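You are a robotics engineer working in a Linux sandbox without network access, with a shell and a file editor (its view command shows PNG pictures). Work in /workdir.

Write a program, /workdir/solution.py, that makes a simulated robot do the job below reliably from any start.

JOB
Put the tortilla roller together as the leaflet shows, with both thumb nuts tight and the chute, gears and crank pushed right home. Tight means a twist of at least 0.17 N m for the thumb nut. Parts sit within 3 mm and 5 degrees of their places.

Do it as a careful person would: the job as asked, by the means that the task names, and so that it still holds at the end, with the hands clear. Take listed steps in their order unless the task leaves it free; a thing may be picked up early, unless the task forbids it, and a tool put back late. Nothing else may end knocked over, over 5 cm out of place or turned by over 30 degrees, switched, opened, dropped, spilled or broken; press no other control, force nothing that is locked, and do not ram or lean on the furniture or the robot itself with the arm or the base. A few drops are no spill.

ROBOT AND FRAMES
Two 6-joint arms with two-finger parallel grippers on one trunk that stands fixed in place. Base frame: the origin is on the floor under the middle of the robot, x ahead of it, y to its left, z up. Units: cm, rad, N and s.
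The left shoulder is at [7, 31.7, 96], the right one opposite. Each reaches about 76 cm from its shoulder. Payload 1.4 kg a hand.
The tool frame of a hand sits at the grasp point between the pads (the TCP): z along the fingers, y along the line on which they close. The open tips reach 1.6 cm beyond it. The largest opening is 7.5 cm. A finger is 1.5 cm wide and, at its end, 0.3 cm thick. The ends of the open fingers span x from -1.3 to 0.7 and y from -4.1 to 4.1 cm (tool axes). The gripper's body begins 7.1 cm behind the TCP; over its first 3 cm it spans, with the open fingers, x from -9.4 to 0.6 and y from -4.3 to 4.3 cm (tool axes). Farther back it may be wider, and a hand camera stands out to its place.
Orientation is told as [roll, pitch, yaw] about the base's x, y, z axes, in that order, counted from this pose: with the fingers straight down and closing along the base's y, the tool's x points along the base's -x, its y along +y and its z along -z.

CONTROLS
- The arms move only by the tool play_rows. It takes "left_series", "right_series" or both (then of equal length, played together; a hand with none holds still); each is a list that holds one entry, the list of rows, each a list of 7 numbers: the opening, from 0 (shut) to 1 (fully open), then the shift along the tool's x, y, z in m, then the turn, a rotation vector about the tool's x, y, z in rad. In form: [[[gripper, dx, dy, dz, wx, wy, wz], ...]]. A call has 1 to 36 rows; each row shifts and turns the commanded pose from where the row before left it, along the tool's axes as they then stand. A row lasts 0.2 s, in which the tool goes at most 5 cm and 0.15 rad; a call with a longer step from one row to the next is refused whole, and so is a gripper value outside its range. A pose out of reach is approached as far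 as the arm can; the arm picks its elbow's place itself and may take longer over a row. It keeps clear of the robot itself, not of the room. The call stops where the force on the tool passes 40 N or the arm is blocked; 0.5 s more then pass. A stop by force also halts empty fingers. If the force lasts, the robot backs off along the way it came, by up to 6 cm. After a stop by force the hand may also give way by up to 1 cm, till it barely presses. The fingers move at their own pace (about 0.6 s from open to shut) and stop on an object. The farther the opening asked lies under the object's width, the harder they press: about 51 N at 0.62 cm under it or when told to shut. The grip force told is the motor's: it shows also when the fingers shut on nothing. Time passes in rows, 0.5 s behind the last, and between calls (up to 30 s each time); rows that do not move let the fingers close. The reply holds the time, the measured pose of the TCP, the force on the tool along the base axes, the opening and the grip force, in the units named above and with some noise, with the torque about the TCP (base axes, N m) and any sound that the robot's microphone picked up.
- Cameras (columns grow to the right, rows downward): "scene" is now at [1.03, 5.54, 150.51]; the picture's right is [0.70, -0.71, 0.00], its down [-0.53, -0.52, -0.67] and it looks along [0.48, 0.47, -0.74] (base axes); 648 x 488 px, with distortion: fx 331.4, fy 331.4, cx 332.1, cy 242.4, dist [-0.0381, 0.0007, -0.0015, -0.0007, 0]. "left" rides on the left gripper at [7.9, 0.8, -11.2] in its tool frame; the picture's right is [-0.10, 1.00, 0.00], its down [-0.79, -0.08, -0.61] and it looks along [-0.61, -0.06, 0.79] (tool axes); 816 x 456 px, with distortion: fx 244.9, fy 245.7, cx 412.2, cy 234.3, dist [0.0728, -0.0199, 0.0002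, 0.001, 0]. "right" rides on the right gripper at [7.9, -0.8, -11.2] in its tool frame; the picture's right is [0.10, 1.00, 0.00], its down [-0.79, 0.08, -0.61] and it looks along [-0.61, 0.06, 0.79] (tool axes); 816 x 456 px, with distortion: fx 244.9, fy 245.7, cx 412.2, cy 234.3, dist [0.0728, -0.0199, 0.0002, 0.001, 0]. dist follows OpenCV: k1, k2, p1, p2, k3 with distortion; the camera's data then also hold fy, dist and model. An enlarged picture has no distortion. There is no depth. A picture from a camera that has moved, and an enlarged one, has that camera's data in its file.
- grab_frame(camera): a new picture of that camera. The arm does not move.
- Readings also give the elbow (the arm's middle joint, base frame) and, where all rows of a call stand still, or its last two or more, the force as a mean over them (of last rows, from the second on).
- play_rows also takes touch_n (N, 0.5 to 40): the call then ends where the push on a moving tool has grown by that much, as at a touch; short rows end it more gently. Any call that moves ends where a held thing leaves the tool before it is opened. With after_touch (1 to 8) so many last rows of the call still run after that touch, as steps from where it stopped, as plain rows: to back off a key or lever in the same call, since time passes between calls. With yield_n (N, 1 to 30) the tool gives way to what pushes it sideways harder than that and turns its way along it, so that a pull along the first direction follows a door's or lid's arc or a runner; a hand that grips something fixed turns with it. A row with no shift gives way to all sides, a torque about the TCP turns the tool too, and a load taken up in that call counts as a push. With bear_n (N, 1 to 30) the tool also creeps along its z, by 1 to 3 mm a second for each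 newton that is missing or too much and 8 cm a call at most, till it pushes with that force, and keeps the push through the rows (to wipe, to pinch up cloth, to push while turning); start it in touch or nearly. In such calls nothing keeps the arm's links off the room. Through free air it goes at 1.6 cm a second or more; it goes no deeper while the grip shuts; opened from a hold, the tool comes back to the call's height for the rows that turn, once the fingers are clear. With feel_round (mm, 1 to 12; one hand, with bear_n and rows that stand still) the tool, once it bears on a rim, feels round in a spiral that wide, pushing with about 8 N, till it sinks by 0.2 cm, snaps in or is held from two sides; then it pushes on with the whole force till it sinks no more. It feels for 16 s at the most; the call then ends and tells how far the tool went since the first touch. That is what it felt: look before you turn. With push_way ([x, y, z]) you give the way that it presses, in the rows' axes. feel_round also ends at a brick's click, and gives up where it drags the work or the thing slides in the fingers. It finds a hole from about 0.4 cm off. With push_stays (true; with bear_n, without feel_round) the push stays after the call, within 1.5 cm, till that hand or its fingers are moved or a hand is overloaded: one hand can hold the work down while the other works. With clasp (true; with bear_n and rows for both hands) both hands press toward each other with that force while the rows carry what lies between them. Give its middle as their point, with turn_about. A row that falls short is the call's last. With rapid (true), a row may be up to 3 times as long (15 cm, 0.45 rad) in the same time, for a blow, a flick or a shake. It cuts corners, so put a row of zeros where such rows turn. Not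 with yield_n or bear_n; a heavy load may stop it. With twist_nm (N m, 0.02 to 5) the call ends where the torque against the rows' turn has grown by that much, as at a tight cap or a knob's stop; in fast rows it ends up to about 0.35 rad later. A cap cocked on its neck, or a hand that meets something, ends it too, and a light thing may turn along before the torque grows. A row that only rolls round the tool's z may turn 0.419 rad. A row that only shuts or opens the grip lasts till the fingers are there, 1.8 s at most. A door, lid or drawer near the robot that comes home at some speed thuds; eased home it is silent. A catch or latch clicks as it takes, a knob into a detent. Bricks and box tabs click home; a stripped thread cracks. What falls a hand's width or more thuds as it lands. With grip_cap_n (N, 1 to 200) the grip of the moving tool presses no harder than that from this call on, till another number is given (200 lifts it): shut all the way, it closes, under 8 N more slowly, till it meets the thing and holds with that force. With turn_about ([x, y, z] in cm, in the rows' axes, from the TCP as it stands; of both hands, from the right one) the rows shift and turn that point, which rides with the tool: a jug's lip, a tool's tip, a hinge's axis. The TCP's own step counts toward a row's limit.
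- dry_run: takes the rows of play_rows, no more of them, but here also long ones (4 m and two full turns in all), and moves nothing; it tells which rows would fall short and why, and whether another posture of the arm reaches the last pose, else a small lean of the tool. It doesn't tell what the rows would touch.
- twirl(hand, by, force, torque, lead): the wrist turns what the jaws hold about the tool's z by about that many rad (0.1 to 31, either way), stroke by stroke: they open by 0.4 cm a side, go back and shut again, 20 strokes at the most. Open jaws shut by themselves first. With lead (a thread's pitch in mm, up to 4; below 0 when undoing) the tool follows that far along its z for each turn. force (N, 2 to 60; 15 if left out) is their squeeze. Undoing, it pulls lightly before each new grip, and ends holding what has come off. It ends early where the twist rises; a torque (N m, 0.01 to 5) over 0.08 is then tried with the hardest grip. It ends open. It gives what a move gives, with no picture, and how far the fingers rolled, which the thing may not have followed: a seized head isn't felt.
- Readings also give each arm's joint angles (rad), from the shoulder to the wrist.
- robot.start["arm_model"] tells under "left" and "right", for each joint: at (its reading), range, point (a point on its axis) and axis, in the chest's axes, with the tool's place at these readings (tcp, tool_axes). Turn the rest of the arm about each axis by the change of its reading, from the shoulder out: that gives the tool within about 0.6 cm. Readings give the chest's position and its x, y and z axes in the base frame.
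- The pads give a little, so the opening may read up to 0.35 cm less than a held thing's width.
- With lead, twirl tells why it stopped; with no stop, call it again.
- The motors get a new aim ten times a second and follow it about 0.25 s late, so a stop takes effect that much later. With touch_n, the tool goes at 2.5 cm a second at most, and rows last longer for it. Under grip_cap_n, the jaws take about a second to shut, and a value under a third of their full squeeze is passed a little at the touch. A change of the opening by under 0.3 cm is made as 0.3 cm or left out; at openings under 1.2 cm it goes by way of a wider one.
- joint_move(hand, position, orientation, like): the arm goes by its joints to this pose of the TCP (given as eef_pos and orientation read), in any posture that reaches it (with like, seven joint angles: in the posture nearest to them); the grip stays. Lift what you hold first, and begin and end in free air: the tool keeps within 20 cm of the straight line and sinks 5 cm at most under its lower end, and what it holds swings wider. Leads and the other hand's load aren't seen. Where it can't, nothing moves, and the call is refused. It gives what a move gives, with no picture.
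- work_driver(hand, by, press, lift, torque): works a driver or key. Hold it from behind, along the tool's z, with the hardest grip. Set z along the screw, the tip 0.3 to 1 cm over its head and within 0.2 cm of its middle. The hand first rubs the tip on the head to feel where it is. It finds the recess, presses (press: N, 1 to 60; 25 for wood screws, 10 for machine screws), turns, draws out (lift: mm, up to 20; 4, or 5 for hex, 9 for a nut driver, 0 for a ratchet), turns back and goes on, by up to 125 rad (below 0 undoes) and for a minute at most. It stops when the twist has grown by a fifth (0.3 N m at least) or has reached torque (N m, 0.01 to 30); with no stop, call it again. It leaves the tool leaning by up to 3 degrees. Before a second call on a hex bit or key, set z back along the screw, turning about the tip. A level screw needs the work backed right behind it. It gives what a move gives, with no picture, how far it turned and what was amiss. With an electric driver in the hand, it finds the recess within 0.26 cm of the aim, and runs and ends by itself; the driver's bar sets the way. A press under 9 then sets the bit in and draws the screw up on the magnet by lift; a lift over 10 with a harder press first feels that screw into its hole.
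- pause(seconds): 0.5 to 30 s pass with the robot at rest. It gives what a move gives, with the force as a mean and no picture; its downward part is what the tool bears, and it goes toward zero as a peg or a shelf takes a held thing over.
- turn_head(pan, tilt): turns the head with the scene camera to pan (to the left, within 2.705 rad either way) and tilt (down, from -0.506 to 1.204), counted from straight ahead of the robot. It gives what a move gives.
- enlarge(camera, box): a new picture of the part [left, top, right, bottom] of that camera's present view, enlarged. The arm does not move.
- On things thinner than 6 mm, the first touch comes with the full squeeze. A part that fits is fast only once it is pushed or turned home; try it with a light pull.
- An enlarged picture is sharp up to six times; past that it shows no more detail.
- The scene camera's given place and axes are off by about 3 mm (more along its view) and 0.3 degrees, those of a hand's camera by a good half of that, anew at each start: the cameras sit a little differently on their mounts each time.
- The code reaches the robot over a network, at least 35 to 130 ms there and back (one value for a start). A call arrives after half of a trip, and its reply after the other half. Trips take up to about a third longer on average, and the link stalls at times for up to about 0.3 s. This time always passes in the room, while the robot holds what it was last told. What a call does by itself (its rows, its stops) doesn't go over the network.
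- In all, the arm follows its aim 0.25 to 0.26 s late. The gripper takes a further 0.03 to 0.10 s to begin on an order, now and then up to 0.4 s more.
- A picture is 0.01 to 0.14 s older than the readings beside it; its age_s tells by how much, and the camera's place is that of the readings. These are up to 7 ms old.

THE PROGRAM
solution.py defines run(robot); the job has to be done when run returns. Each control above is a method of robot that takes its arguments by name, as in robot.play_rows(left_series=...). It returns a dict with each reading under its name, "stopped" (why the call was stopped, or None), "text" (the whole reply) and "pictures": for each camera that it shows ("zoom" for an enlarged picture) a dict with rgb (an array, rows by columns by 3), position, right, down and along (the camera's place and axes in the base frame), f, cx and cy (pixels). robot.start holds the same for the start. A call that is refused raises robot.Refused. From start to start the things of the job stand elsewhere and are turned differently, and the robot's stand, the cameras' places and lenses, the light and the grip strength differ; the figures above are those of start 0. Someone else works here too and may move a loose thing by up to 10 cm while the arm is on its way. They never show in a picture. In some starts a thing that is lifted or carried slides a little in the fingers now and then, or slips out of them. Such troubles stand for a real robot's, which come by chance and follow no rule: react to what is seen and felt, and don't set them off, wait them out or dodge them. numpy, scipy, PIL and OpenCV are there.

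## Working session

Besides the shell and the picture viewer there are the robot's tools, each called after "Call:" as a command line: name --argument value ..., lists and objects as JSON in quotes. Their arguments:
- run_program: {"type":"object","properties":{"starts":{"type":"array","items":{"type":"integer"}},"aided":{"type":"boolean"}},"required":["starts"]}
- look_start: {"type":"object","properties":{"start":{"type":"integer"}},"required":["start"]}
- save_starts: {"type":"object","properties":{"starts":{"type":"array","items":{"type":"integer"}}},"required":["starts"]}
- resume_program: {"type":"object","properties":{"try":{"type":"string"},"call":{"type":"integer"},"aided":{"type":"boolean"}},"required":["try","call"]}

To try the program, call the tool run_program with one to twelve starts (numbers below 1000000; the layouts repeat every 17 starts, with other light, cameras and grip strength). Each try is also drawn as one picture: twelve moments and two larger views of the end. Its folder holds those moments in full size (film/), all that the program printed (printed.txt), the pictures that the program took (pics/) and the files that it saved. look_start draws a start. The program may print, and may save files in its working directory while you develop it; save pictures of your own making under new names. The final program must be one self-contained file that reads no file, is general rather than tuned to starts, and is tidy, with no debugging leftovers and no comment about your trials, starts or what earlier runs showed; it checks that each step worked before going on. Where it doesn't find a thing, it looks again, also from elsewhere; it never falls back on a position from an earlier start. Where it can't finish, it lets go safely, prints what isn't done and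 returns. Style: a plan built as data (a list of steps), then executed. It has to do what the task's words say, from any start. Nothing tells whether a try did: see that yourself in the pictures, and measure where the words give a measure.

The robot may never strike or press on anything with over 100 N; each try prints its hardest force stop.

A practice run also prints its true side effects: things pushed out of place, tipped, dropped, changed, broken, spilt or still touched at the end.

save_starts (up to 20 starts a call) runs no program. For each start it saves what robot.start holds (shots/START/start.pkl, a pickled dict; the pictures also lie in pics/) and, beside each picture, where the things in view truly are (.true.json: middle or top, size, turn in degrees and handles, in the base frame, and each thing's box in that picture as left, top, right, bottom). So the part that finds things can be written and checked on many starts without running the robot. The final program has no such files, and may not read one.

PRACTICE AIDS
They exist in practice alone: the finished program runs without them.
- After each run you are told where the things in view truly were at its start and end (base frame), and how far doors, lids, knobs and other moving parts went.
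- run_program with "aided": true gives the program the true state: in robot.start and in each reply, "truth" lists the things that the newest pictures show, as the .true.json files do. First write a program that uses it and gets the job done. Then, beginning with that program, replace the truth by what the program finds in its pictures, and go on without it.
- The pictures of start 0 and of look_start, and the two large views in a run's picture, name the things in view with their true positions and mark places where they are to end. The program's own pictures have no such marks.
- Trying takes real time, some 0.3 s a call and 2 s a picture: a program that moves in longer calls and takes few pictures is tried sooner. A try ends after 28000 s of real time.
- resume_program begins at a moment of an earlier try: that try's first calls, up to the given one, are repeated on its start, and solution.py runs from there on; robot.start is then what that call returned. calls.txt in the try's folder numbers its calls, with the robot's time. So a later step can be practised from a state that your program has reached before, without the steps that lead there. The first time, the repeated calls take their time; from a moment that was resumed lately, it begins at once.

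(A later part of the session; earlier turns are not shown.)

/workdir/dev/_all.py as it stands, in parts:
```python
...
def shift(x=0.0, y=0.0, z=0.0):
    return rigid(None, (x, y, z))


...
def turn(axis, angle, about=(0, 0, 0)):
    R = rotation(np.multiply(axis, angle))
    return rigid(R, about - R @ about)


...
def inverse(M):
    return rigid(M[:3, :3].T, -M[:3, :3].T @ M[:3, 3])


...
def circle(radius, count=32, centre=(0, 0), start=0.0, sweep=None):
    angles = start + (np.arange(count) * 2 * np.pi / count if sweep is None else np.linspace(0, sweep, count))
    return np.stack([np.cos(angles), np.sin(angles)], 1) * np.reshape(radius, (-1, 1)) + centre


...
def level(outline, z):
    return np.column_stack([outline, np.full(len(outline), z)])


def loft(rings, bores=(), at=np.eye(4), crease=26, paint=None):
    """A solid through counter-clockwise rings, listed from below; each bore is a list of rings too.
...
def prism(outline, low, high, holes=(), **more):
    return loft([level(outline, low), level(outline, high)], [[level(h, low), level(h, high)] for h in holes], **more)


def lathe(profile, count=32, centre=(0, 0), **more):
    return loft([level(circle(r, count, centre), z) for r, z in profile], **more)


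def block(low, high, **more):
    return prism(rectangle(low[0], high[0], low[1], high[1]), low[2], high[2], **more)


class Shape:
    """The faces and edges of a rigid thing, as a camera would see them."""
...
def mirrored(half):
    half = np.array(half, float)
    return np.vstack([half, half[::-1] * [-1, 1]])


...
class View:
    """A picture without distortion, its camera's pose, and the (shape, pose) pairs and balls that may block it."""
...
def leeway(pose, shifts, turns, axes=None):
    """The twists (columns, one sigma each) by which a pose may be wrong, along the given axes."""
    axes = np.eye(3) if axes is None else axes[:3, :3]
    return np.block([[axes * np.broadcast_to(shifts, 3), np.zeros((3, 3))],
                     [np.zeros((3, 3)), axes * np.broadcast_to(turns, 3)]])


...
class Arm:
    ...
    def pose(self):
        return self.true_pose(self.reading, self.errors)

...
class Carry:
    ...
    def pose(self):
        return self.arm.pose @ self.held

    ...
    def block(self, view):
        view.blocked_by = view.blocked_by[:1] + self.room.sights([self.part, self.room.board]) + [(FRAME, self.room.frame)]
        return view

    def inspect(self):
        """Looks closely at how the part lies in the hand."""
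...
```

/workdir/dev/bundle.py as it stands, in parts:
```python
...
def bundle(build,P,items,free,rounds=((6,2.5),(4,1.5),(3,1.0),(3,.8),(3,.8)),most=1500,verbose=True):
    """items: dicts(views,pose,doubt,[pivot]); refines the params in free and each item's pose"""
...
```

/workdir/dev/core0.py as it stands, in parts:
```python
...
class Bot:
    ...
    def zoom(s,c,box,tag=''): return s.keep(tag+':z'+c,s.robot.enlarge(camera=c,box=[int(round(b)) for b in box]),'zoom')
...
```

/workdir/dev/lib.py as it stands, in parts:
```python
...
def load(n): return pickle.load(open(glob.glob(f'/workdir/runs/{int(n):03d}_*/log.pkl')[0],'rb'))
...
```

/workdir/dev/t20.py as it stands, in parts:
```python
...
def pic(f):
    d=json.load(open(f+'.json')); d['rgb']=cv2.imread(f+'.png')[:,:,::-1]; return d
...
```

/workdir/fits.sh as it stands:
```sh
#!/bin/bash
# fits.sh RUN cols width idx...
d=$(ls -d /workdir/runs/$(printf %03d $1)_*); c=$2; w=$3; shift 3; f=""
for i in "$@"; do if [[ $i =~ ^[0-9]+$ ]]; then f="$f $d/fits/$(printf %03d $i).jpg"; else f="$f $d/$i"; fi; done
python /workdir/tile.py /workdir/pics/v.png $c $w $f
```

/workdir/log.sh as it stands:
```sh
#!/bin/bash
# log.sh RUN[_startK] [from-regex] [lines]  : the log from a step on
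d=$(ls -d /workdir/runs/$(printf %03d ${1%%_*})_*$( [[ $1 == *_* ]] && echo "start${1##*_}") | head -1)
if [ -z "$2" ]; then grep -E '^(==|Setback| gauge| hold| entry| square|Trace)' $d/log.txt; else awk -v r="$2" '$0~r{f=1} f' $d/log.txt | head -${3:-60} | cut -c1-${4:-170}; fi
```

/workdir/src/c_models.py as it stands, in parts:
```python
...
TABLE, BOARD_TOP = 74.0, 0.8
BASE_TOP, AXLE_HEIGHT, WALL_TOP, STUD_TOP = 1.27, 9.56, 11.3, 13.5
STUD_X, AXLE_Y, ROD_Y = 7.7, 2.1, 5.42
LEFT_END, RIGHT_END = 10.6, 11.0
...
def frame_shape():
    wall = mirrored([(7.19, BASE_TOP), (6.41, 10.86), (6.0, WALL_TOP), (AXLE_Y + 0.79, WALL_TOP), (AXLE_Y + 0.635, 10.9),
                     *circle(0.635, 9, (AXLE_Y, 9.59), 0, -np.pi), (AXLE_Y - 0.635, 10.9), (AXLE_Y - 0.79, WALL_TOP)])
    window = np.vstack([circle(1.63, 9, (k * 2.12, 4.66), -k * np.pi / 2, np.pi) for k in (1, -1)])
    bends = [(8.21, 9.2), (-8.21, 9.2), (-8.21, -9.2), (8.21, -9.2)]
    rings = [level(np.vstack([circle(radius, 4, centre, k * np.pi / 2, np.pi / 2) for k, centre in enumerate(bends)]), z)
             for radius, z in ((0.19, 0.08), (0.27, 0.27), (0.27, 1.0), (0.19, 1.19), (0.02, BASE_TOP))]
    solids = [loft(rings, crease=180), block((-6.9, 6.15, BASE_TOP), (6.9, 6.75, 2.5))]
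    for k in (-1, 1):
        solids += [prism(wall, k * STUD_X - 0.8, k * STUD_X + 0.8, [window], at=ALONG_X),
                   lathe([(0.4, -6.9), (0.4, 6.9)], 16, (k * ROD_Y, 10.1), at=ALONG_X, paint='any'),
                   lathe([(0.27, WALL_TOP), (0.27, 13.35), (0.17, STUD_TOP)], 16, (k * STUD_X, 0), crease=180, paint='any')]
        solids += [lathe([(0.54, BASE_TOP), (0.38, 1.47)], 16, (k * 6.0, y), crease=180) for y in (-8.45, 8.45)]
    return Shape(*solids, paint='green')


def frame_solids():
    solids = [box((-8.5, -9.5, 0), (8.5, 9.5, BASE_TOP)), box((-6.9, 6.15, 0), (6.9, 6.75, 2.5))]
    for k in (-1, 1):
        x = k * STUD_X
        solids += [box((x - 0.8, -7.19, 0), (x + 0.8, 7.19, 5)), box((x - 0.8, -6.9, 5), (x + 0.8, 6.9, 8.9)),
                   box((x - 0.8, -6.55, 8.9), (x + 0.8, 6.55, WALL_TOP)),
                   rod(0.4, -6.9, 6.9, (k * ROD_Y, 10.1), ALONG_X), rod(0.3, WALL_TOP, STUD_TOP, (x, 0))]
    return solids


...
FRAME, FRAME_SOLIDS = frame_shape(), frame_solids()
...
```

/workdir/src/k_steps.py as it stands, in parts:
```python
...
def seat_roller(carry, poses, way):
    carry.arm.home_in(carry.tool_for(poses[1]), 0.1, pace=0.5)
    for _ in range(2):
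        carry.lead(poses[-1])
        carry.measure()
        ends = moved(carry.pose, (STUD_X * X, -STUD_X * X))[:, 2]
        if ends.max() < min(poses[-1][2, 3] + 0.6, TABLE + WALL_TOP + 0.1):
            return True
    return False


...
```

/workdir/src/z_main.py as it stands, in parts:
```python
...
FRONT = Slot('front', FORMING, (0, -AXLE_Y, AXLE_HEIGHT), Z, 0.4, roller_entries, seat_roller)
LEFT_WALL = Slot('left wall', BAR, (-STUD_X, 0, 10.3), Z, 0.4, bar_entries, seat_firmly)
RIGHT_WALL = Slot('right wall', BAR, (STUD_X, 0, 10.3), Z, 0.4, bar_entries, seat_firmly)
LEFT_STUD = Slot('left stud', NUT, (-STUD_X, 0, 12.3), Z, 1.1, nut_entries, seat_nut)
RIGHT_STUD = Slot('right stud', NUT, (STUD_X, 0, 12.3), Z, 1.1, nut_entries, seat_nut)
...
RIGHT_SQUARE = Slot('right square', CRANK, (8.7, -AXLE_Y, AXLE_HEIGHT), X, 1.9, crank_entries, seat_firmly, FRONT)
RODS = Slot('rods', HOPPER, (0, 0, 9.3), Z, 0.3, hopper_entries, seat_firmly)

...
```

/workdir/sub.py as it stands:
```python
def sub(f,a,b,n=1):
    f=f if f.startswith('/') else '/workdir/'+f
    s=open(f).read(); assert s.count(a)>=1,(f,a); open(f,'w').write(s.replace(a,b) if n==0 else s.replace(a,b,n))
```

```bash
cd /workdir; ./log.sh 33 'start a thumb' 190 130 | grep -v 'fit#.* frame'
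```

```text
== start a thumb nut on the right stud (call 363, t=565, real 1)
 hold nut left cost=1.2 w=2.3 p=[  6.1 -17.3   1.9] z=[-0.09  0.64 -0.77] y=[-0.99 -0.14  0.  ]
   fit#2 nut m=0.86 w=0.84 n=410 d=[-0.24 -0.02  0.17] [-0.  -0.2  3.3] 0.1s
   fit#3 nut m=0.86 w=0.85 n=409 d=[-0.24 -0.02  0.17] [ 0.  -0.2 -9.9] 0.0s
   fit#4 nut m=0.86 w=0.84 n=410 d=[-0.24 -0.02  0.17] [-0.  -0.2 -3.3] 0.0s
 hold nut left cost=1.9 w=2.3 p=[  6.1 -17.5   2. ] z=[-0.13  0.63 -0.76] y=[-0.98 -0.2  -0.  ]
   fit#5 nut m=0.85 w=0.81 n=386 d=[ 0.1  -0.02  0.07] [ 0.  -0.3  0.2] 0.1s
   fit#6 nut m=0.85 w=0.82 n=385 d=[ 0.1  -0.02  0.07] [ 0.  -0.4  6.7] 0.0s
   fit#7 nut m=0.85 w=0.81 n=414 d=[ 0.1  -0.02  0.07] [ 0.1 -0.3 -6.1] 0.0s
  grip 2.23
   fit#8 nut m=0.78 w=0.62 n=311 d=[-0.09  0.   -0.06] [-0.5 -0.2  0.2] 0.1s
 entry final=True cost=0.0 p=[ 7.6 -0.7 14.8] z=[ 0.11  0.63 -0.77] y=[-0.98  0.18  0.01]
   fit#10 nut m=0.82 w=0.77 n=121 d=[ 0.   -0.01 -0.01] [-0.1  0.4 -0. ] 0.0s
  at [ 7.71 -0.2  14.76] [  -0.6   -0.1 -101.1] True
   fit#12 nut m=0.83 w=0.75 n=123 d=[ 0.   -0.01 -0.01] [-0.1  0.3 -0.2] 0.0s
  at [ 7.69 -0.1  13.83] [  -0.4   -0.2 -100.4] True
   fit#14 nut m=0.83 w=0.73 n=125 d=[ 0.    0.   -0.01] [-0.2  0.6 -0.1] 0.0s
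  at [ 7.97  0.49 13.59] [  1.2   0.4 -99.8] True
   fit#16 nut m=0.84 w=0.79 n=122 d=[ 0.   -0.01 -0.01] [-0.   0.2 -0.1] 0.0s
  at [ 7.6  -0.02 13.61] [ -0.1   0.  -99.7] True
   fit#18 nut m=0.84 w=0.74 n=123 d=[ 0.   -0.01 -0.01] [-0.1  0.5 -0.1] 0.0s
  at [ 7.89  0.38 13.56] [   0.7    0.6 -100.3] True
   fit#20 nut m=0.84 w=0.79 n=119 d=[-0.   -0.01 -0.01] [-0.1  0.2 -0. ] 0.0s
  at [ 7.52 -0.21 13.65] [  -0.    -0.4 -100.1] True
   fit#22 nut m=0.85 w=0.76 n=119 d=[ 0.   -0.01 -0.01] [-0.1  0.5 -0.1] 0.0s
  at [ 7.83  0.42 13.57] [   0.9    0.6 -100. ] True
   fit#24 nut m=0.85 w=0.78 n=119 d=[-0.   -0.02 -0.01] [-0.1  0.5 -0.1] 0.0s
  at [ 7.7   0.1  14.09] [  -0.3   -0.1 -100.3] True
   fit#26 nut m=0.82 w=0.76 n=120 d=[-0.   -0.01 -0.01] [-0.   0.4 -0.1] 0.0s
  at [ 8.    0.7  13.58] [  1.9   0.7 -99.9] True
   fit#28 nut m=0.82 w=0.70 n=124 d=[ 0.   -0.   -0.01] [ 0.   0.3 -0. ] 0.0s
  at [ 7.79  0.03 13.66] [ -0.1  -0.3 -99.9] True
   fit#30 nut m=0.85 w=0.78 n=123 d=[ 0.   -0.01 -0.01] [-0.1  0.6 -0. ] 0.0s
  at [ 8.14  0.48 13.56] [  1.1   0.7 -99.9] True
   fit#32 nut m=0.85 w=0.83 n=123 d=[-0.   -0.01 -0.01] [-0.1  0.5 -0. ] 0.0s
  at [ 7.92 -0.13 13.91] [   0.    -0.6 -100.5] True
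   fit#34 nut m=0.85 w=0.79 n=120 d=[ 0.   -0.01 -0.02] [-0.2  0.6 -0.1] 0.0s
  at [ 7.98  0.29 13.59] [  1.3   0.6 -99.8] True
   fit#36 nut m=0.84 w=0.82 n=123 d=[-0.   -0.01 -0.01] [-0.1  0.5  0. ] 0.0s
  at [ 7.78 -0.2  14.  ] [  -0.1   -0.3 -100.3] True
   fit#38 nut m=0.83 w=0.74 n=124 d=[ 0.   -0.   -0.02] [-0.2  0.6 -0.1] 0.0s
  at [ 7.92  0.38 13.6 ] [  1.6   0.6 -99.9] True
   fit#40 nut m=0.84 w=0.76 n=119 d=[-0.   -0.01 -0.02] [-0.1  0.6 -0.1] 0.0s
  at [ 7.56  0.18 13.83] [  -0.1   -0.3 -100.3] True
   fit#42 nut m=0.84 w=0.80 n=119 d=[-0.   -0.01 -0.02] [-0.   0.6 -0.1] 0.0s
  at [ 7.73  0.56 13.58] [   1.5    0.7 -100.2] True
   fit#44 nut m=0.84 w=0.79 n=121 d=[-0.   -0.01 -0.02] [-0.1  0.5 -0.2] 0.0s
  at [ 7.75  0.21 13.71] [  -0.2   -0.1 -100.2] True
   fit#46 nut m=0.84 w=0.75 n=120 d=[-0.   -0.01 -0.02] [-0.1  0.6 -0.1] 0.0s
  at [ 8.03  0.6  13.56] [  1.3   0.4 -99.9] True
   fit#48 nut m=0.84 w=0.82 n=120 d=[-0.   -0.01 -0.01] [-0.1  0.5  0.1] 0.0s
  at [ 7.92 -0.08 13.86] [ -0.2  -0.3 -99.8] True
   fit#50 nut m=0.84 w=0.76 n=124 d=[ 0.   -0.01 -0.02] [-0.1  0.6 -0.1] 0.0s
  at [ 8.24  0.35 13.58] [   0.9    0.5 -100.4] True
   fit#52 nut m=0.84 w=0.82 n=120 d=[-0.   -0.01 -0.02] [-0.1  0.6  0. ] 0.0s
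  at [ 7.81 -0.22 14.01] [  -0.2    0.1 -100.1] True
   fit#54 nut m=0.86 w=0.81 n=122 d=[-0.01 -0.   -0.04] [ 0.7  0.2 -0. ] 0.0s
  at [ 7.8  -0.21 13.03] [  1.1  -0.4 -99.1] True
  let go [ 7.81 -0.11 13.04] [   1.4   -1.3 -144.8]
   fit#56 nut m=0.88 w=0.85 n=116 d=[-0.05 -0.1  -0.06] [ 0.  -0.3 -0. ] 0.0s
   fit#57 nut m=0.87 w=0.85 n=117 d=[ 0.   -0.1   0.62] [ 0.  -0.2 -0. ] 0.0s
   fit#58 nut m=0.88 w=0.85 n=116 d=[-0.03 -0.1   0.21] [ 0.  -0.2 -0. ] 0.0s
   fit#59 nut m=0.88 w=0.85 n=116 d=[-0.06 -0.1  -0.21] [ 0.  -0.3 -0. ] 0.0s
   fit#60 nut m=0.88 w=0.85 n=116 d=[-0.09 -0.1  -0.62] [ 0.  -0.3 -0. ] 0.0s
   fit#61 nut m=0.52 w=0.38 n=117 d=[-0.01 -0.11 -0.09] [-0.   0.1  0. ] 0.0s
 gauge right stud 0.73
== tighten the right thumb nut (call 433, t=647, real 126)
   fit#63 nut m=0.73 w=0.58 n=452 d=[ 0.01 -0.26 -0.11] [0.4 0.3 0.6] 0.1s
   fit#64 nut m=0.72 w=0.47 n=383 d=[ 0.04 -0.28 -0.1 ] [ 0.4 -0.1  5.4] 0.0s
   fit#65 nut m=0.74 w=0.60 n=453 d=[ 0.01 -0.26 -0.11] [ 0.4  0.3 -6.2] 0.0s
   fit#67 nut m=0.83 w=0.77 n=463 d=[-0.03 -0.11 -0.13] [ 0.   0.2 -5.1] 0.1s
   fit#68 nut m=0.72 w=0.46 n=319 d=[-0.01 -0.17 -0.13] [-0.1  0.3 -0.4] 0.0s
   fit#69 nut m=0.72 w=0.55 n=401 d=[-0.02 -0.16 -0.13] [ -0.2   0.2 -11.8] 0.0s
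   fit#71 nut m=0.75 w=0.58 n=321 d=[-0.01 -0.16 -0.09] [-0.3  0.2  8. ] 0.1s
   fit#72 nut m=0.80 w=0.65 n=390 d=[-0.01 -0.17 -0.08] [ 0.1  0.1 -2.4] 0.0s
   fit#73 nut m=0.52 w=0.01 n=360 d=[ 0.03 -0.23 -0.09] [-0.4  0.  -0.1] 0.0s
   fit#75 nut m=0.81 w=0.77 n=401 d=[-0.03 -0.13 -0.06] [-0.7 -0.  -4.9] 0.1s
   fit#76 nut m=0.69 w=0.51 n=396 d=[ 0.02 -0.24 -0.05] [  0.    0.  -13.5] 0.0s
   fit#77 nut m=0.70 w=0.53 n=397 d=[ 0.02 -0.25 -0.05] [ 0.1  0.1 -7. ] 0.0s
   call490 right {'rapid': True, 'twist_nm': 0.27} p=[53.88, 0.41, 88.61] f=[1.7, 2.7, -0.1] tq=[-0.1, 0.0, -0.22] o=2.21 g=53.3 s
   call492 right {'rapid': True, 'twist_nm': 0.35100000000000003} p=[54.44, -0.22, 88.18] f=[-3.5, -1.2, -0.8] tq=[0.07, -0.04, -0
   fit#79 nut m=0.86 w=0.84 n=115 d=[-0.03 -0.12  0.07] [-0.1 -0.3  0.1] 0.0s
   fit#80 nut m=0.86 w=0.83 n=115 d=[-0.03 -0.12  0.07] [-0.1 -0.3  0.1] 0.0s
   fit#81 nut m=0.86 w=0.84 n=114 d=[-0.06 -0.12 -0.34] [-0.1 -0.3  0.1] 0.0s
   fit#82 nut m=0.85 w=0.83 n=114 d=[-0.09 -0.11 -0.75] [-0.1 -0.3  0. ] 0.0s
   fit#83 nut m=0.51 w=0.47 n=118 d=[-0.01 -0.12 -0.21] [0.1 0.3 0. ] 0.0s
   fit#84 nut m=0.51 w=0.47 n=117 d=[-0.04 -0.12 -0.62] [ 0.1  0.3 -0. ] 0.0s
 gauge right stud 0.11
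== put a gear on the plain roller (call 496, t=796, real 312)
   fit#86 other m=0.74 w=0.66 n=409 d=[-0.02  0.08  0.1 ] [ 0.2 -9.9  0.2] 0.1s
   fit#87 other m=0.74 w=0.66 n=409 d=[-0.02  0.08  0.1 ] [0.2 5.1 0.2] 0.0s
   fit#88 other m=0.74 w=0.66 n=409 d=[-0.02  0.08  0.1 ] [ 0.3 20.   0.2] 0.0s
   fit#89 other m=0.38 w=0.30 n=400 d=[ 0.03 -0.05  0.04] [ -0.  -27.5  -0.4] 0.0s
   fit#90 other m=0.61 w=0.60 n=402 d=[-0.02  0.07  0.1 ] [  0.2 -39.   -0. ] 0.0s
   fit#91 other m=0.74 w=0.66 n=409 d=[-0.02  0.08  0.1 ] [  0.2 -24.9   0.1] 0.0s
 square 9.9
   fit#92 gear m=0.76 w=0.75 n=432 d=[ 0.07  0.09 -0.02] [ 0.4  1.2 -2.4] 0.0s
   fit#93 gear m=0.76 w=0.75 n=432 d=[ 0.07  0.09 -0.02] [-1.  -2.9 -2.4] 0.0s
   fit#94 gear m=0.77 w=0.76 n=425 d=[ 0.06  0.09 -0.02] [ 1.8  5.3 -2.3] 0.0s
 hold gear left cost=2.1 w=4.0 p=[-25.9  -9.4   3.5] z=[-0.74  0.23 -0.63] y=[-0.34 -0.94  0.06]
   fit#95 gear m=0.66 w=0.64 n=516 d=[0.01 0.06 0.02] [0.4 0.2 0.4] 0.1s
   fit#96 gear m=0.65 w=0.62 n=514 d=[0.01 0.06 0.02] [-1.2 -3.8  0.2] 0.0s
   fit#97 gear m=0.66 w=0.63 n=515 d=[0.01 0.06 0.02] [1.9 4.2 0.3] 0.0s
 hold gear left cost=2.2 w=4.0 p=[-26.2  -9.5   3.6] z=[-0.74  0.23 -0.63] y=[-0.35 -0.93  0.07]
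   fit#98 gear m=0.63 w=0.61 n=545 d=[-0.02 -0.09 -0.03] [ 0.1  0.1 -0.2] 0.1s
   fit#99 gear m=0.64 w=0.62 n=543 d=[-0.02 -0.08 -0.03] [-1.5 -3.9 -0.2] 0.0s
   fit#100 gear m=0.63 w=0.60 n=544 d=[-0.02 -0.08 -0.03] [ 1.5  4.1 -0.2] 0.0s
   fit#101 gear m=0.64 w=0.62 n=558 d=[0.03 0.13 0.01] [ 0.1 -0.   1.5] 0.0s
   fit#102 gear m=0.65 w=0.63 n=562 d=[0.02 0.12 0.02] [-1.5 -4.   1.6] 0.0s
   fit#103 gear m=0.64 w=0.63 n=556 d=[0.03 0.13 0.01] [1.7 3.9 1.4] 0.0s
  grip 4.0
   fit#104 gear m=0.79 w=0.77 n=561 d=[ 0.03 -0.01  0.13] [-3.2  0.7 -1.2] 0.0s
 entry final=True cost=0.0 p=[-10.7   2.    9.9] z=[ 0.8   0.13 -0.59] y=[-0.03  0.98  0.18]
   fit#106 gear m=0.79 w=0.78 n=490 d=[ 0.    0.04 -0.01] [0.5 0.  0.3] 0.0s
  at [-13.07   2.23   9.41] [  2.3 -16.9 179. ] True
   fit#108 gear m=0.78 w=0.77 n=482 d=[-0.    0.04 -0.01] [ 0.5 -0.  -0.1] 0.0s
  at [-12.79   1.96   9.49] [  0.  -15.5 179.2] True
   fit#110 gear m=0.81 w=0.78 n=439 d=[-0.03  0.04  0.01] [-1.4  0.  -1.7] 0.0s
   fit#111 gear m=0.78 w=0.78 n=635 d=[0.   0.15 0.01] [-2.2  0.  -0.9] 0.1s
  at [-11.95   2.15   9.5 ] [ -3.8 -15.3 178.9] True
   fit#113 gear m=0.83 w=0.79 n=459 d=[-0.01  0.02 -0.01] [ 0.8  0.  -0.6] 0.0s
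  at [-10.78   2.09   9.47] [  -0.4   15.8 -179.3] True
  led [-9.41  2.06  9.58] [  0.2 -15.9 179.1] f=[ 4.1  0.6 -2.5]
   fit#115 gear m=0.86 w=0.85 n=394 d=[ 0.    0.02 -0.01] [ 1.  -0.   0.4] 0.0s
  at [-9.5   2.08  9.55] [  0.5 -16.  179.1] True
  let go [-9.5   2.08  9.55] [  0.5 -16.  179.1]
   fit#117 gear m=0.76 w=0.74 n=149 d=[-0.03  0.01 -0.03] [-0.2  4.1  0.3] 0.0s
   fit#118 gear m=0.76 w=0.75 n=146 d=[-0.04  0.01 -0.04] [-0.3  0.5  0.4] 0.0s
   fit#119 gear m=0.74 w=0.72 n=158 d=[-0.03  0.01 -0.03] [-0.3  7.9  0.3] 0.0s
   fit#120 gear m=0.72 w=0.70 n=155 d=[-0.04  0.1  -0.03] [-0.1  3.4  0.3] 0.0s
   fit#121 gear m=0.73 w=0.71 n=154 d=[-0.04 -0.35 -0.03] [-0.1  3.4  0.3] 0.0s
   fit#122 gear m=0.71 w=0.69 n=155 d=[-0.03 -0.8  -0.02] [-0.2  3.3  0.3] 0.0s
   fit#123 gear m=0.40 w=0.37 n=235 d=[-0.04 -0.42 -0.04] [-0.  -0.3  0.2] 0.0s
   fit#124 gear m=0.40 w=0.37 n=235 d=[-0.04 -0.87 -0.04] [ 0.  -0.2  0.1] 0.0s
   fit#125 gear m=0.14 w=0.05 n=260 d=[-0.08 -0.5  -0.07] [ 0.1 -2.3  0.3] 0.0s
 gauge rear square 0.10
== push the rear gear home (call 525, t=841, real 364)
   fit#128 gear m=0.77 w=0.75 n=140 d=[-0.05  0.03 -0.04] [0. 1. 0.] 0.0s
   fit#129 gear m=0.72 w=0.70 n=144 d=[-0.04  0.03 -0.04] [ 0.   5.4 -0. ] 0.0s
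   fit#130 gear m=0.76 w=0.74 n=148 d=[-0.04  0.03 -0.04] [-0.   4.9  0.1] 0.0s
   fit#131 gear m=0.76 w=0.74 n=137 d=[-0.05  0.02 -0.04] [ 0.  -0.1 -0. ] 0.0s
   fit#132 gear m=0.75 w=0.73 n=143 d=[-0.05 -0.41 -0.05] [-0.   2.9  0. ] 0.0s
   fit#133 gear m=0.77 w=0.75 n=132 d=[-0.04 -0.87 -0.04] [ 0.1 -0.2 -0. ] 0.0s
   fit#134 gear m=0.36 w=0.34 n=237 d=[-0.05 -0.4  -0.05] [ 0.1 -0.1  0. ] 0.0s
   fit#135 gear m=0.37 w=0.36 n=244 d=[-0.05 -0.85 -0.05] [-0.   0.1  0.1] 0.0s
   fit#136 gear m=0.12 w=0.02 n=261 d=[ 0.01 -0.55  0.  ] [0.6 0.1 0.1] 0.0s
 gauge rear square 0.03
== end (call 535, t=858, real 381)
{'play_rows': 317, 'n_play_rows': 120, 'enlarge': 52, 'n_enlarge': 53, 'grab_frame': 1, 'n_grab_frame': 1} cpu 14
```

```bash
cd /workdir/dev; cat bundle.py | head -70; python - <<'E'
import pickle,numpy as np
T=pickle.load(open('/workdir/runs/033_start4/times.pkl','rb'))
A=np.array([(1,t[2],t[1]) for t in T if t[0]=='play_rows']); print(np.linalg.lstsq(A[:,:2],A[:,2],rcond=None)[0]); print([(round(t[1],1),round(t[2],1),t[3],t[4][1:]) for t in T[40:52]]);print([(round(t[1],1),round(t[2],1),t[4][1:]) for t in T[80:92]])
E
ls /workdir/runs/025_start4/pics | grep png | head -30 | tr '\n' ' '
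```

```text
from lib import *
def bundle(build,P,items,free,rounds=((6,2.5),(4,1.5),(3,1.0),(3,.8),(3,.8)),most=1500,verbose=True):
    """items: dicts(views,pose,doubt,[pivot]); refines the params in free and each item's pose"""
    P=dict(P); k=len(free)
    for it in items: it.setdefault('state',np.zeros(it['doubt'].shape[1])); it.setdefault('guess',it['pose']); it.setdefault('pivot',it['guess'][:3,3])
    at=lambda it,s: nudge(it['doubt']@s,it['pivot'])@it['guess']
    for span,blur in rounds:
        sh=build(**P); alt=[build(**{**P,n:P[n]+1e-3}) for n in free]
        n=k+sum(len(it['state']) for it in items); rows=[]; c=k
        for it in items:
            m=len(it['state']); pose=at(it,it['state'])
            for v in it['views']:
                o=Outline(sh,pose,v,most)
                if len(o.points)<8: continue
                o.search(span); J=np.zeros((len(o.points),n)); pts=o.points
                for j,a in enumerate(alt): o.points=a.on_edges(o.edges,o.share)[0]; J[:,j]=o.slide(pose)*1e3
                o.points=pts
                for j in range(m): J[:,c+j]=o.slide(at(it,it['state']+np.eye(m)[j]*1e-3))*1e3
                rows.append((o,J))
            c+=m
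        x=np.zeros(n); s0=np.concatenate([np.zeros(k)]+[it['state'] for it in items]); pri=np.r_[np.full(k,25.),np.ones(n-k)]
        for _ in range(8):
            H=np.diag(pri); g=-pri*(s0+x); ms=[]
            for o,J in rows:
                pull,sure=o.pull(J@x,blur); W=J.T*sure*min(.5,200/len(J))/.36; H=H+W@J; g=g+W@pull; ms.append(sure.mean())
            x+=np.linalg.solve(H,g)
        for j,nm in enumerate(free): P[nm]+=x[j]
        c=k
        for it in items: m=len(it['state']); it['state']=it['state']+x[c:c+m]; c+=m; it['pose']=at(it,it['state'])
    sd=np.sqrt(np.diag(np.linalg.inv(H)))
    if verbose: print(', '.join(f'{n}={P[n]:.3f}~{sd[j]:.3f}' for j,n in enumerate(free))); print('match',np.round(ms,2))
    return P
[-0.22086355  1.16987333]
[(1.7, 1.5, [], []), (1.6, 1.4, [], []), (0.9, 0.0, ['zoom'], ['box']), (2.4, 2.4, [], []), (0.9, 0.0, ['zoom'], ['box']), (1.7, 1.5, [], []), (1.6, 1.5, [], []), (0.9, 0.0, ['zoom'], ['box']), (2.7, 2.3, [], []), (0.9, 0.0, ['zoom'], ['box']), (1.3, 1.4, [], []), (1.6, 1.4, [], [])]
[(8.1, 5.9, ['rapid', 'twist_nm']), (3.2, 3.1, ['rapid']), (0.8, 0.8, []), (8.9, 5.4, ['rapid', 'twist_nm']), (2.4, 3.1, ['rapid']), (4.3, 3.4, ['rapid', 'twist_nm']), (2.7, 3.1, ['rapid']), (1.1, 0.0, ['box']), (1.0, 0.0, ['box']), (0.8, 1.4, []), (5.7, 4.3, ['rapid', 'twist_nm']), (2.7, 3.0, ['rapid'])]
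000_left.png 000_right.png 000_scene.png 002_scene.png 006_zoom.png 007_zoom.png 008_zoom.png 009_zoom.png 010_zoom.png 011_zoom.png 012_zoom.png 013_zoom.png 014_zoom.png 017_zoom.png 020_zoom.png 022_zoom.png 025_zoom.png 027_zoom.png 030_zoom.png 032_zoom.png 035_zoom.png 038_zoom.png 040_zoom.png 041_zoom.png 044_zoom.png 051_zoom.png 054_zoom.png 055_zoom.png 056_zoom.png 060_zoom.png 
```

```bash
cd /workdir/dev; cat > t22.py <<'E'
from t20 import *
from bundle import bundle
def build(xi=6.9,xo=8.5,sx=7.7,top=11.3,st=13.5,sr=.27,yb=7.19,yt=6.41,yc=6.0,zc=10.86,ay=2.1,sw=.635,sm=.79,zs=9.59,zm=10.9,wr=1.63,wy=2.12,wz=4.66,bx=8.21,by=9.2,bt=1.27,ry=5.42,rz=10.1,rr=.4,ky=6.15,ky2=6.75,kz=2.5,px=6.0,py=8.45,b0=.08):
    wall = mirrored([(yb, bt), (yt, zc), (yc, top), (ay + sm, top), (ay + sw, zm), *circle(sw, 9, (ay, zs), 0, -np.pi), (ay - sw, zm), (ay - sm, top)])
    window = np.vstack([circle(wr, 9, (k * wy, wz), -k * np.pi / 2, np.pi) for k in (1, -1)])
    bends = [(bx, by), (-bx, by), (-bx, -by), (bx, -by)]
    rings = [level(np.vstack([circle(radius, 4, centre, k * np.pi / 2, np.pi / 2) for k, centre in enumerate(bends)]), z)
             for radius, z in ((0.19, b0), (0.27, b0+.19), (0.27, bt-.27), (0.19, bt-.08), (0.02, bt))]
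    solids = [loft(rings, crease=180), block((-xi, ky, bt), (xi, ky2, kz))]
    for k in (-1, 1):
        solids += [prism(wall, *sorted((k*xi,k*xo)), [window], at=ALONG_X),
                   lathe([(rr, -xi), (rr, xi)], 16, (k * ry, rz), at=ALONG_X, paint='any'),
                   lathe([(sr, top), (sr, st-.15), (sr-.1, st)], 16, (k * sx, 0), crease=180, paint='any')]
        solids += [lathe([(0.54, bt), (0.38, bt+.2)], 16, (k * px, y), crease=180) for y in (-py, py)]
    return Shape(*solids, paint='green')
import inspect
P0={k:p.default for k,p in inspect.signature(build).parameters.items()}
if __name__=='__main__':
    F=shift(54.5,8,74)@turn(Z,-np.pi/2); items=[]
    for f in sorted(glob.glob('/workdir/runs/025_start4/pics/*zoom.png'))[:22]:
        d=pic(f[:-4]); v=View(d)
        if d['position'][2]<140: v.blocked_by=[]
        fit=Fit(FRAME,F,[v],leeway(F,1.2,.03),most=900); 
        if fit.match>.55 and fit.count>300:
            items.append(dict(views=[v],pose=fit.pose,doubt=leeway(F,.5,.02),pivot=F[:3,3]+[0,0,7])); print(f[-12:-9],round(fit.match,2),int(d['f']),(inverse(fit.pose)@v.pose)[:3,3].round(0))
    pickle.dump([(it['views'][0],it['pose']) for it in items],open('fr25.pkl','wb'))
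    P=bundle(build,P0,items,[k for k in P0 if k not in('xo','b0','top')]+[],most=2500)
    P=bundle(build,P,items,[k for k in P0 if k not in('ay','bt')]+[],most=2500)
    pickle.dump(P,open('FP3.pkl','wb'))
E
python t22.py
```

```text
006 0.81 1567 [  7. -52.  75.]
007 0.83 1563 [  7. -52.  75.]
009 0.8 1442 [  7. -52.  76.]
010 0.74 1125 [  7. -48.  78.]
011 0.85 1607 [  7. -52.  75.]
017 0.8 639 [-25. -23.  28.]
020 0.78 496 [  3. -22.  24.]
025 0.66 415 [  8. -26.  14.]
030 0.81 757 [ 29. -22.  25.]
032 0.77 445 [  1. -27.  16.]
035 0.79 622 [ -9. -29.  22.]
038 0.74 428 [13. -2. 31.]
040 0.67 537 [ 30. -15.  13.]
041 0.62 551 [ 30. -15.  13.]
044 0.56 543 [ 30. -14.  11.]
xi=6.905~0.002, sx=7.813~0.005, st=13.489~0.012, sr=0.278~0.003, yb=7.221~0.006, yt=6.420~0.005, yc=6.008~0.007, zc=10.889~0.006, ay=2.106~0.003, sw=0.645~0.005, sm=0.785~0.005, zs=9.599~0.013, zm=10.900~0.041, wr=1.621~0.003, wy=2.176~0.006, wz=4.656~0.005, bx=8.181~0.006, by=9.201~0.006, bt=1.242~0.005, ry=5.420~0.004, rz=10.088~0.003, rr=0.388~0.002, ky=6.215~0.008, ky2=6.770~0.011, kz=2.417~0.007, px=6.014~0.008, py=8.382~0.009
match [0.82 0.83 0.83 0.75 0.86 0.8  0.8  0.72 0.81 0.79 0.8  0.74 0.75 0.66 0.62]
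xi=6.916~0.009, xo=8.521~0.011, sx=7.823~0.010, top=11.269~0.013, st=13.475~0.019, sr=0.277~0.003, yb=7.206~0.010, yt=6.413~0.008, yc=6.015~0.010, zc=10.864~0.014, sw=0.647~0.005, sm=0.787~0.005, zs=9.582~0.016, zm=10.901~0.039, wr=1.615~0.003, wy=2.173~0.007, wz=4.648~0.006, bx=8.231~0.012, by=9.237~0.012, ry=5.433~0.007, rz=10.075~0.012, rr=0.388~0.002, ky=6.226~0.010, ky2=6.784~0.013, kz=2.411~0.006, px=6.023~0.011, py=8.394~0.013, b0=0.135~0.006
match [0.82 0.83 0.83 0.75 0.86 0.8  0.8  0.72 0.82 0.8  0.81 0.75 0.76 0.67 0.62]
```

```bash
cd /workdir; cat > /tmp/e.py <<'E'
from sub import sub
f='src/c_models.py'
sub(f,"BASE_TOP, AXLE_HEIGHT, WALL_TOP, STUD_TOP = 1.27, 9.56, 11.3, 13.5\nSTUD_X, AXLE_Y, ROD_Y = 7.7, 2.1, 5.42","BASE_TOP, AXLE_HEIGHT, WALL_TOP, STUD_TOP = 1.2, 9.5, 11.2, 13.4\nWALL_X, STUD_X, AXLE_Y, ROD_Y, ROD_Z = 7.7, 7.8, 2.1, 5.42, 10.0")
sub(f,"""    wall = mirrored([(7.19, BASE_TOP), (6.41, 10.86), (6.0, WALL_TOP), (AXLE_Y + 0.79, WALL_TOP), (AXLE_Y + 0.635, 10.9),
                     *circle(0.635, 9, (AXLE_Y, 9.59), 0, -np.pi), (AXLE_Y - 0.635, 10.9), (AXLE_Y - 0.79, WALL_TOP)])
    window = np.vstack([circle(1.63, 9, (k * 2.12, 4.66), -k * np.pi / 2, np.pi) for k in (1, -1)])
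    bends = [(8.21, 9.2), (-8.21, 9.2), (-8.21, -9.2), (8.21, -9.2)]""","""    wall = mirrored([(7.2, BASE_TOP), (6.41, 10.8), (6.0, WALL_TOP), (AXLE_Y + 0.79, WALL_TOP), (AXLE_Y + 0.645, 10.82),
                     *circle(0.645, 9, (AXLE_Y, 9.51), 0, -np.pi), (AXLE_Y - 0.645, 10.82), (AXLE_Y - 0.79, WALL_TOP)])
    window = np.vstack([circle(1.61, 9, (k * 2.17, 4.58), -k * np.pi / 2, np.pi) for k in (1, -1)])
    bends = [(8.21, 9.22), (-8.21, 9.22), (-8.21, -9.22), (8.21, -9.22)]""")
sub(f,"((0.19, 0.08), (0.27, 0.27), (0.27, 1.0), (0.19, 1.19), (0.02, BASE_TOP))","((0.19, 0.06), (0.27, 0.25), (0.27, 0.93), (0.19, 1.12), (0.02, BASE_TOP))")
sub(f,"block((-6.9, 6.15, BASE_TOP), (6.9, 6.75, 2.5))]","block((-6.9, 6.2, BASE_TOP), (6.9, 6.78, 2.35))]")
sub(f,"prism(wall, k * STUD_X - 0.8, k * STUD_X + 0.8,","prism(wall, k * WALL_X - 0.8, k * WALL_X + 0.8,")
sub(f,"lathe([(0.4, -6.9), (0.4, 6.9)], 16, (k * ROD_Y, 10.1)","lathe([(0.39, -6.9), (0.39, 6.9)], 16, (k * ROD_Y, ROD_Z)")
sub(f,"(0.27, 13.35), (0.17, STUD_TOP)","(0.27, 13.25), (0.17, STUD_TOP)")
sub(f,"(0.38, 1.47)], 16, (k * 6.0, y), crease=180) for y in (-8.45, 8.45)]","(0.38, 1.4)], 16, (k * 6.0, y), crease=180) for y in (-8.4, 8.4)]")
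sub(f,"        x = k * STUD_X\n","        x = k * WALL_X\n")
sub(f,"rod(0.4, -6.9, 6.9, (k * ROD_Y, 10.1), ALONG_X), rod(0.3, WALL_TOP, STUD_TOP, (x, 0))]","rod(0.4, -6.9, 6.9, (k * ROD_Y, ROD_Z), ALONG_X), rod(0.3, WALL_TOP, STUD_TOP, (k * STUD_X, 0))]")
sub(f,"box((-6.9, 6.15, 0), (6.9, 6.75, 2.5))","box((-6.9, 6.2, 0), (6.9, 6.8, 2.4))")
f='src/z_main.py'
sub(f,"STUD_X, 0, 10.3)","STUD_X, 0, 10.2)",0); sub(f,"STUD_X, 0, 12.3)","STUD_X, 0, 12.2)",0); sub(f,"(0, 0, 9.3)","(0, 0, 9.2)")
sub('src/k_steps.py',"(STUD_X * X, -STUD_X * X)","(WALL_X * X, -WALL_X * X)")
E
python /tmp/e.py; cd dev; cat > t23.py <<'E'
from t22 import *
data=pickle.load(open('fr25.pkl','rb'))
for v,P in data:
    f=Fit(FRAME,P,[v],leeway(P,.3,.01),most=1200); print(round(f.match,2),(inverse(P)@f.pose)[:3,3].round(2),f.pose[2,3].round(2),end=' | ')
E
python t23.py; cd ..; ./log.sh 33 'tighten the right' 190 130 | grep 'fit#.* frame' | head -8;  sed -n '433,500p' runs/033_start4/calls.txt | awk '{printf "%s%s ", $2, substr($4,1,1)}'; ./fits.sh 33 3 440 86 92 104 110 115 128
```

```text
0.82 [ 0.   -0.02  0.12] 74.44 | 0.83 [ 0.01 -0.03  0.12] 74.44 | 0.83 [ 0.03 -0.09  0.19] 74.35 | 0.76 [-0.   -0.02  0.07] 74.78 | 0.85 [0.   0.   0.09] 74.43 | 0.8 [-0.04 -0.02  0.11] 74.36 | 0.8 [ 0.   -0.01  0.09] 74.04 | 0.72 [ 0.02 -0.04  0.09] 73.97 | 0.81 [ 0.05 -0.02  0.11] 74.21 | 0.81 [0.  0.  0.1] 74.54 | 0.81 [-0.   -0.01  0.09] 74.6 | 0.74 [ 0.01 -0.    0.09] 74.69 | 0.75 [ 0.05 -0.03  0.1 ] 73.61 | 0.67 [ 0.1  -0.09  0.12] 73.63 | 0.61 [ 0.1  -0.03  0.08] 73.54 |    fit#62 frame m=0.69 w=0.66 n=384 d=[-0.34  0.08 -0.15] [0.5 0.8 0.3] 0.1s
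   fit#66 frame m=0.63 w=0.56 n=428 d=[-0.17  0.   -0.04] [0.4 0.5 0.2] 0.1s
   fit#70 frame m=0.68 w=0.62 n=403 d=[-0.12  0.01  0.05] [0.2 0.3 0.1] 0.1s
   fit#74 frame m=0.64 w=0.57 n=431 d=[-0.15  0.03  0.01] [0.4 0.4 0.2] 0.1s
   fit#78 frame m=0.77 w=0.73 n=485 d=[ 0.  0. -0.] [-0. -0. -0.] 0.1s
   fit#85 frame m=0.74 w=0.71 n=414 d=[-0.14 -0.28  0.05] [-0.5  0.5 -0.5] 0.1s
   fit#105 frame m=0.69 w=0.66 n=390 d=[-0.03 -0.04  0.2 ] [-0.3  0.5  0.2] 0.1s
   fit#107 frame m=0.69 w=0.66 n=408 d=[-0.04 -0.03  0.07] [-0.2  0.1 -0. ] 0.1s
647.4e 651.8p 651.9e 652.1e 654.2p 657.6p 660.8p 661.6p 665.1p 668.2p 669.0p 674.9p 678.0p 678.8p 684.2p 687.3p 690.7p 693.8p 693.9e 694.2e 695.2p 699.5p 702.5p 703.4p 706.8p 710.0p 710.8p 714.5p 717.5p 718.4p 719.2p 723.0p 726.1p 726.9p 730.4p 733.5p 733.6e 733.9e 734.9p 738.7p 741.8p 742.6p 746.9p 750.1p 751.0p 754.8p 757.9p 761.7p 764.8p 765.6p 769.1p 772.2p 772.3e 772.6e 773.6p 777.5p 780.5p 784.0p 786.6p 789.1p 790.4p 792.4p 796.3p 796.5e 801.5p 801.7e 801.9e 806.1p 
```

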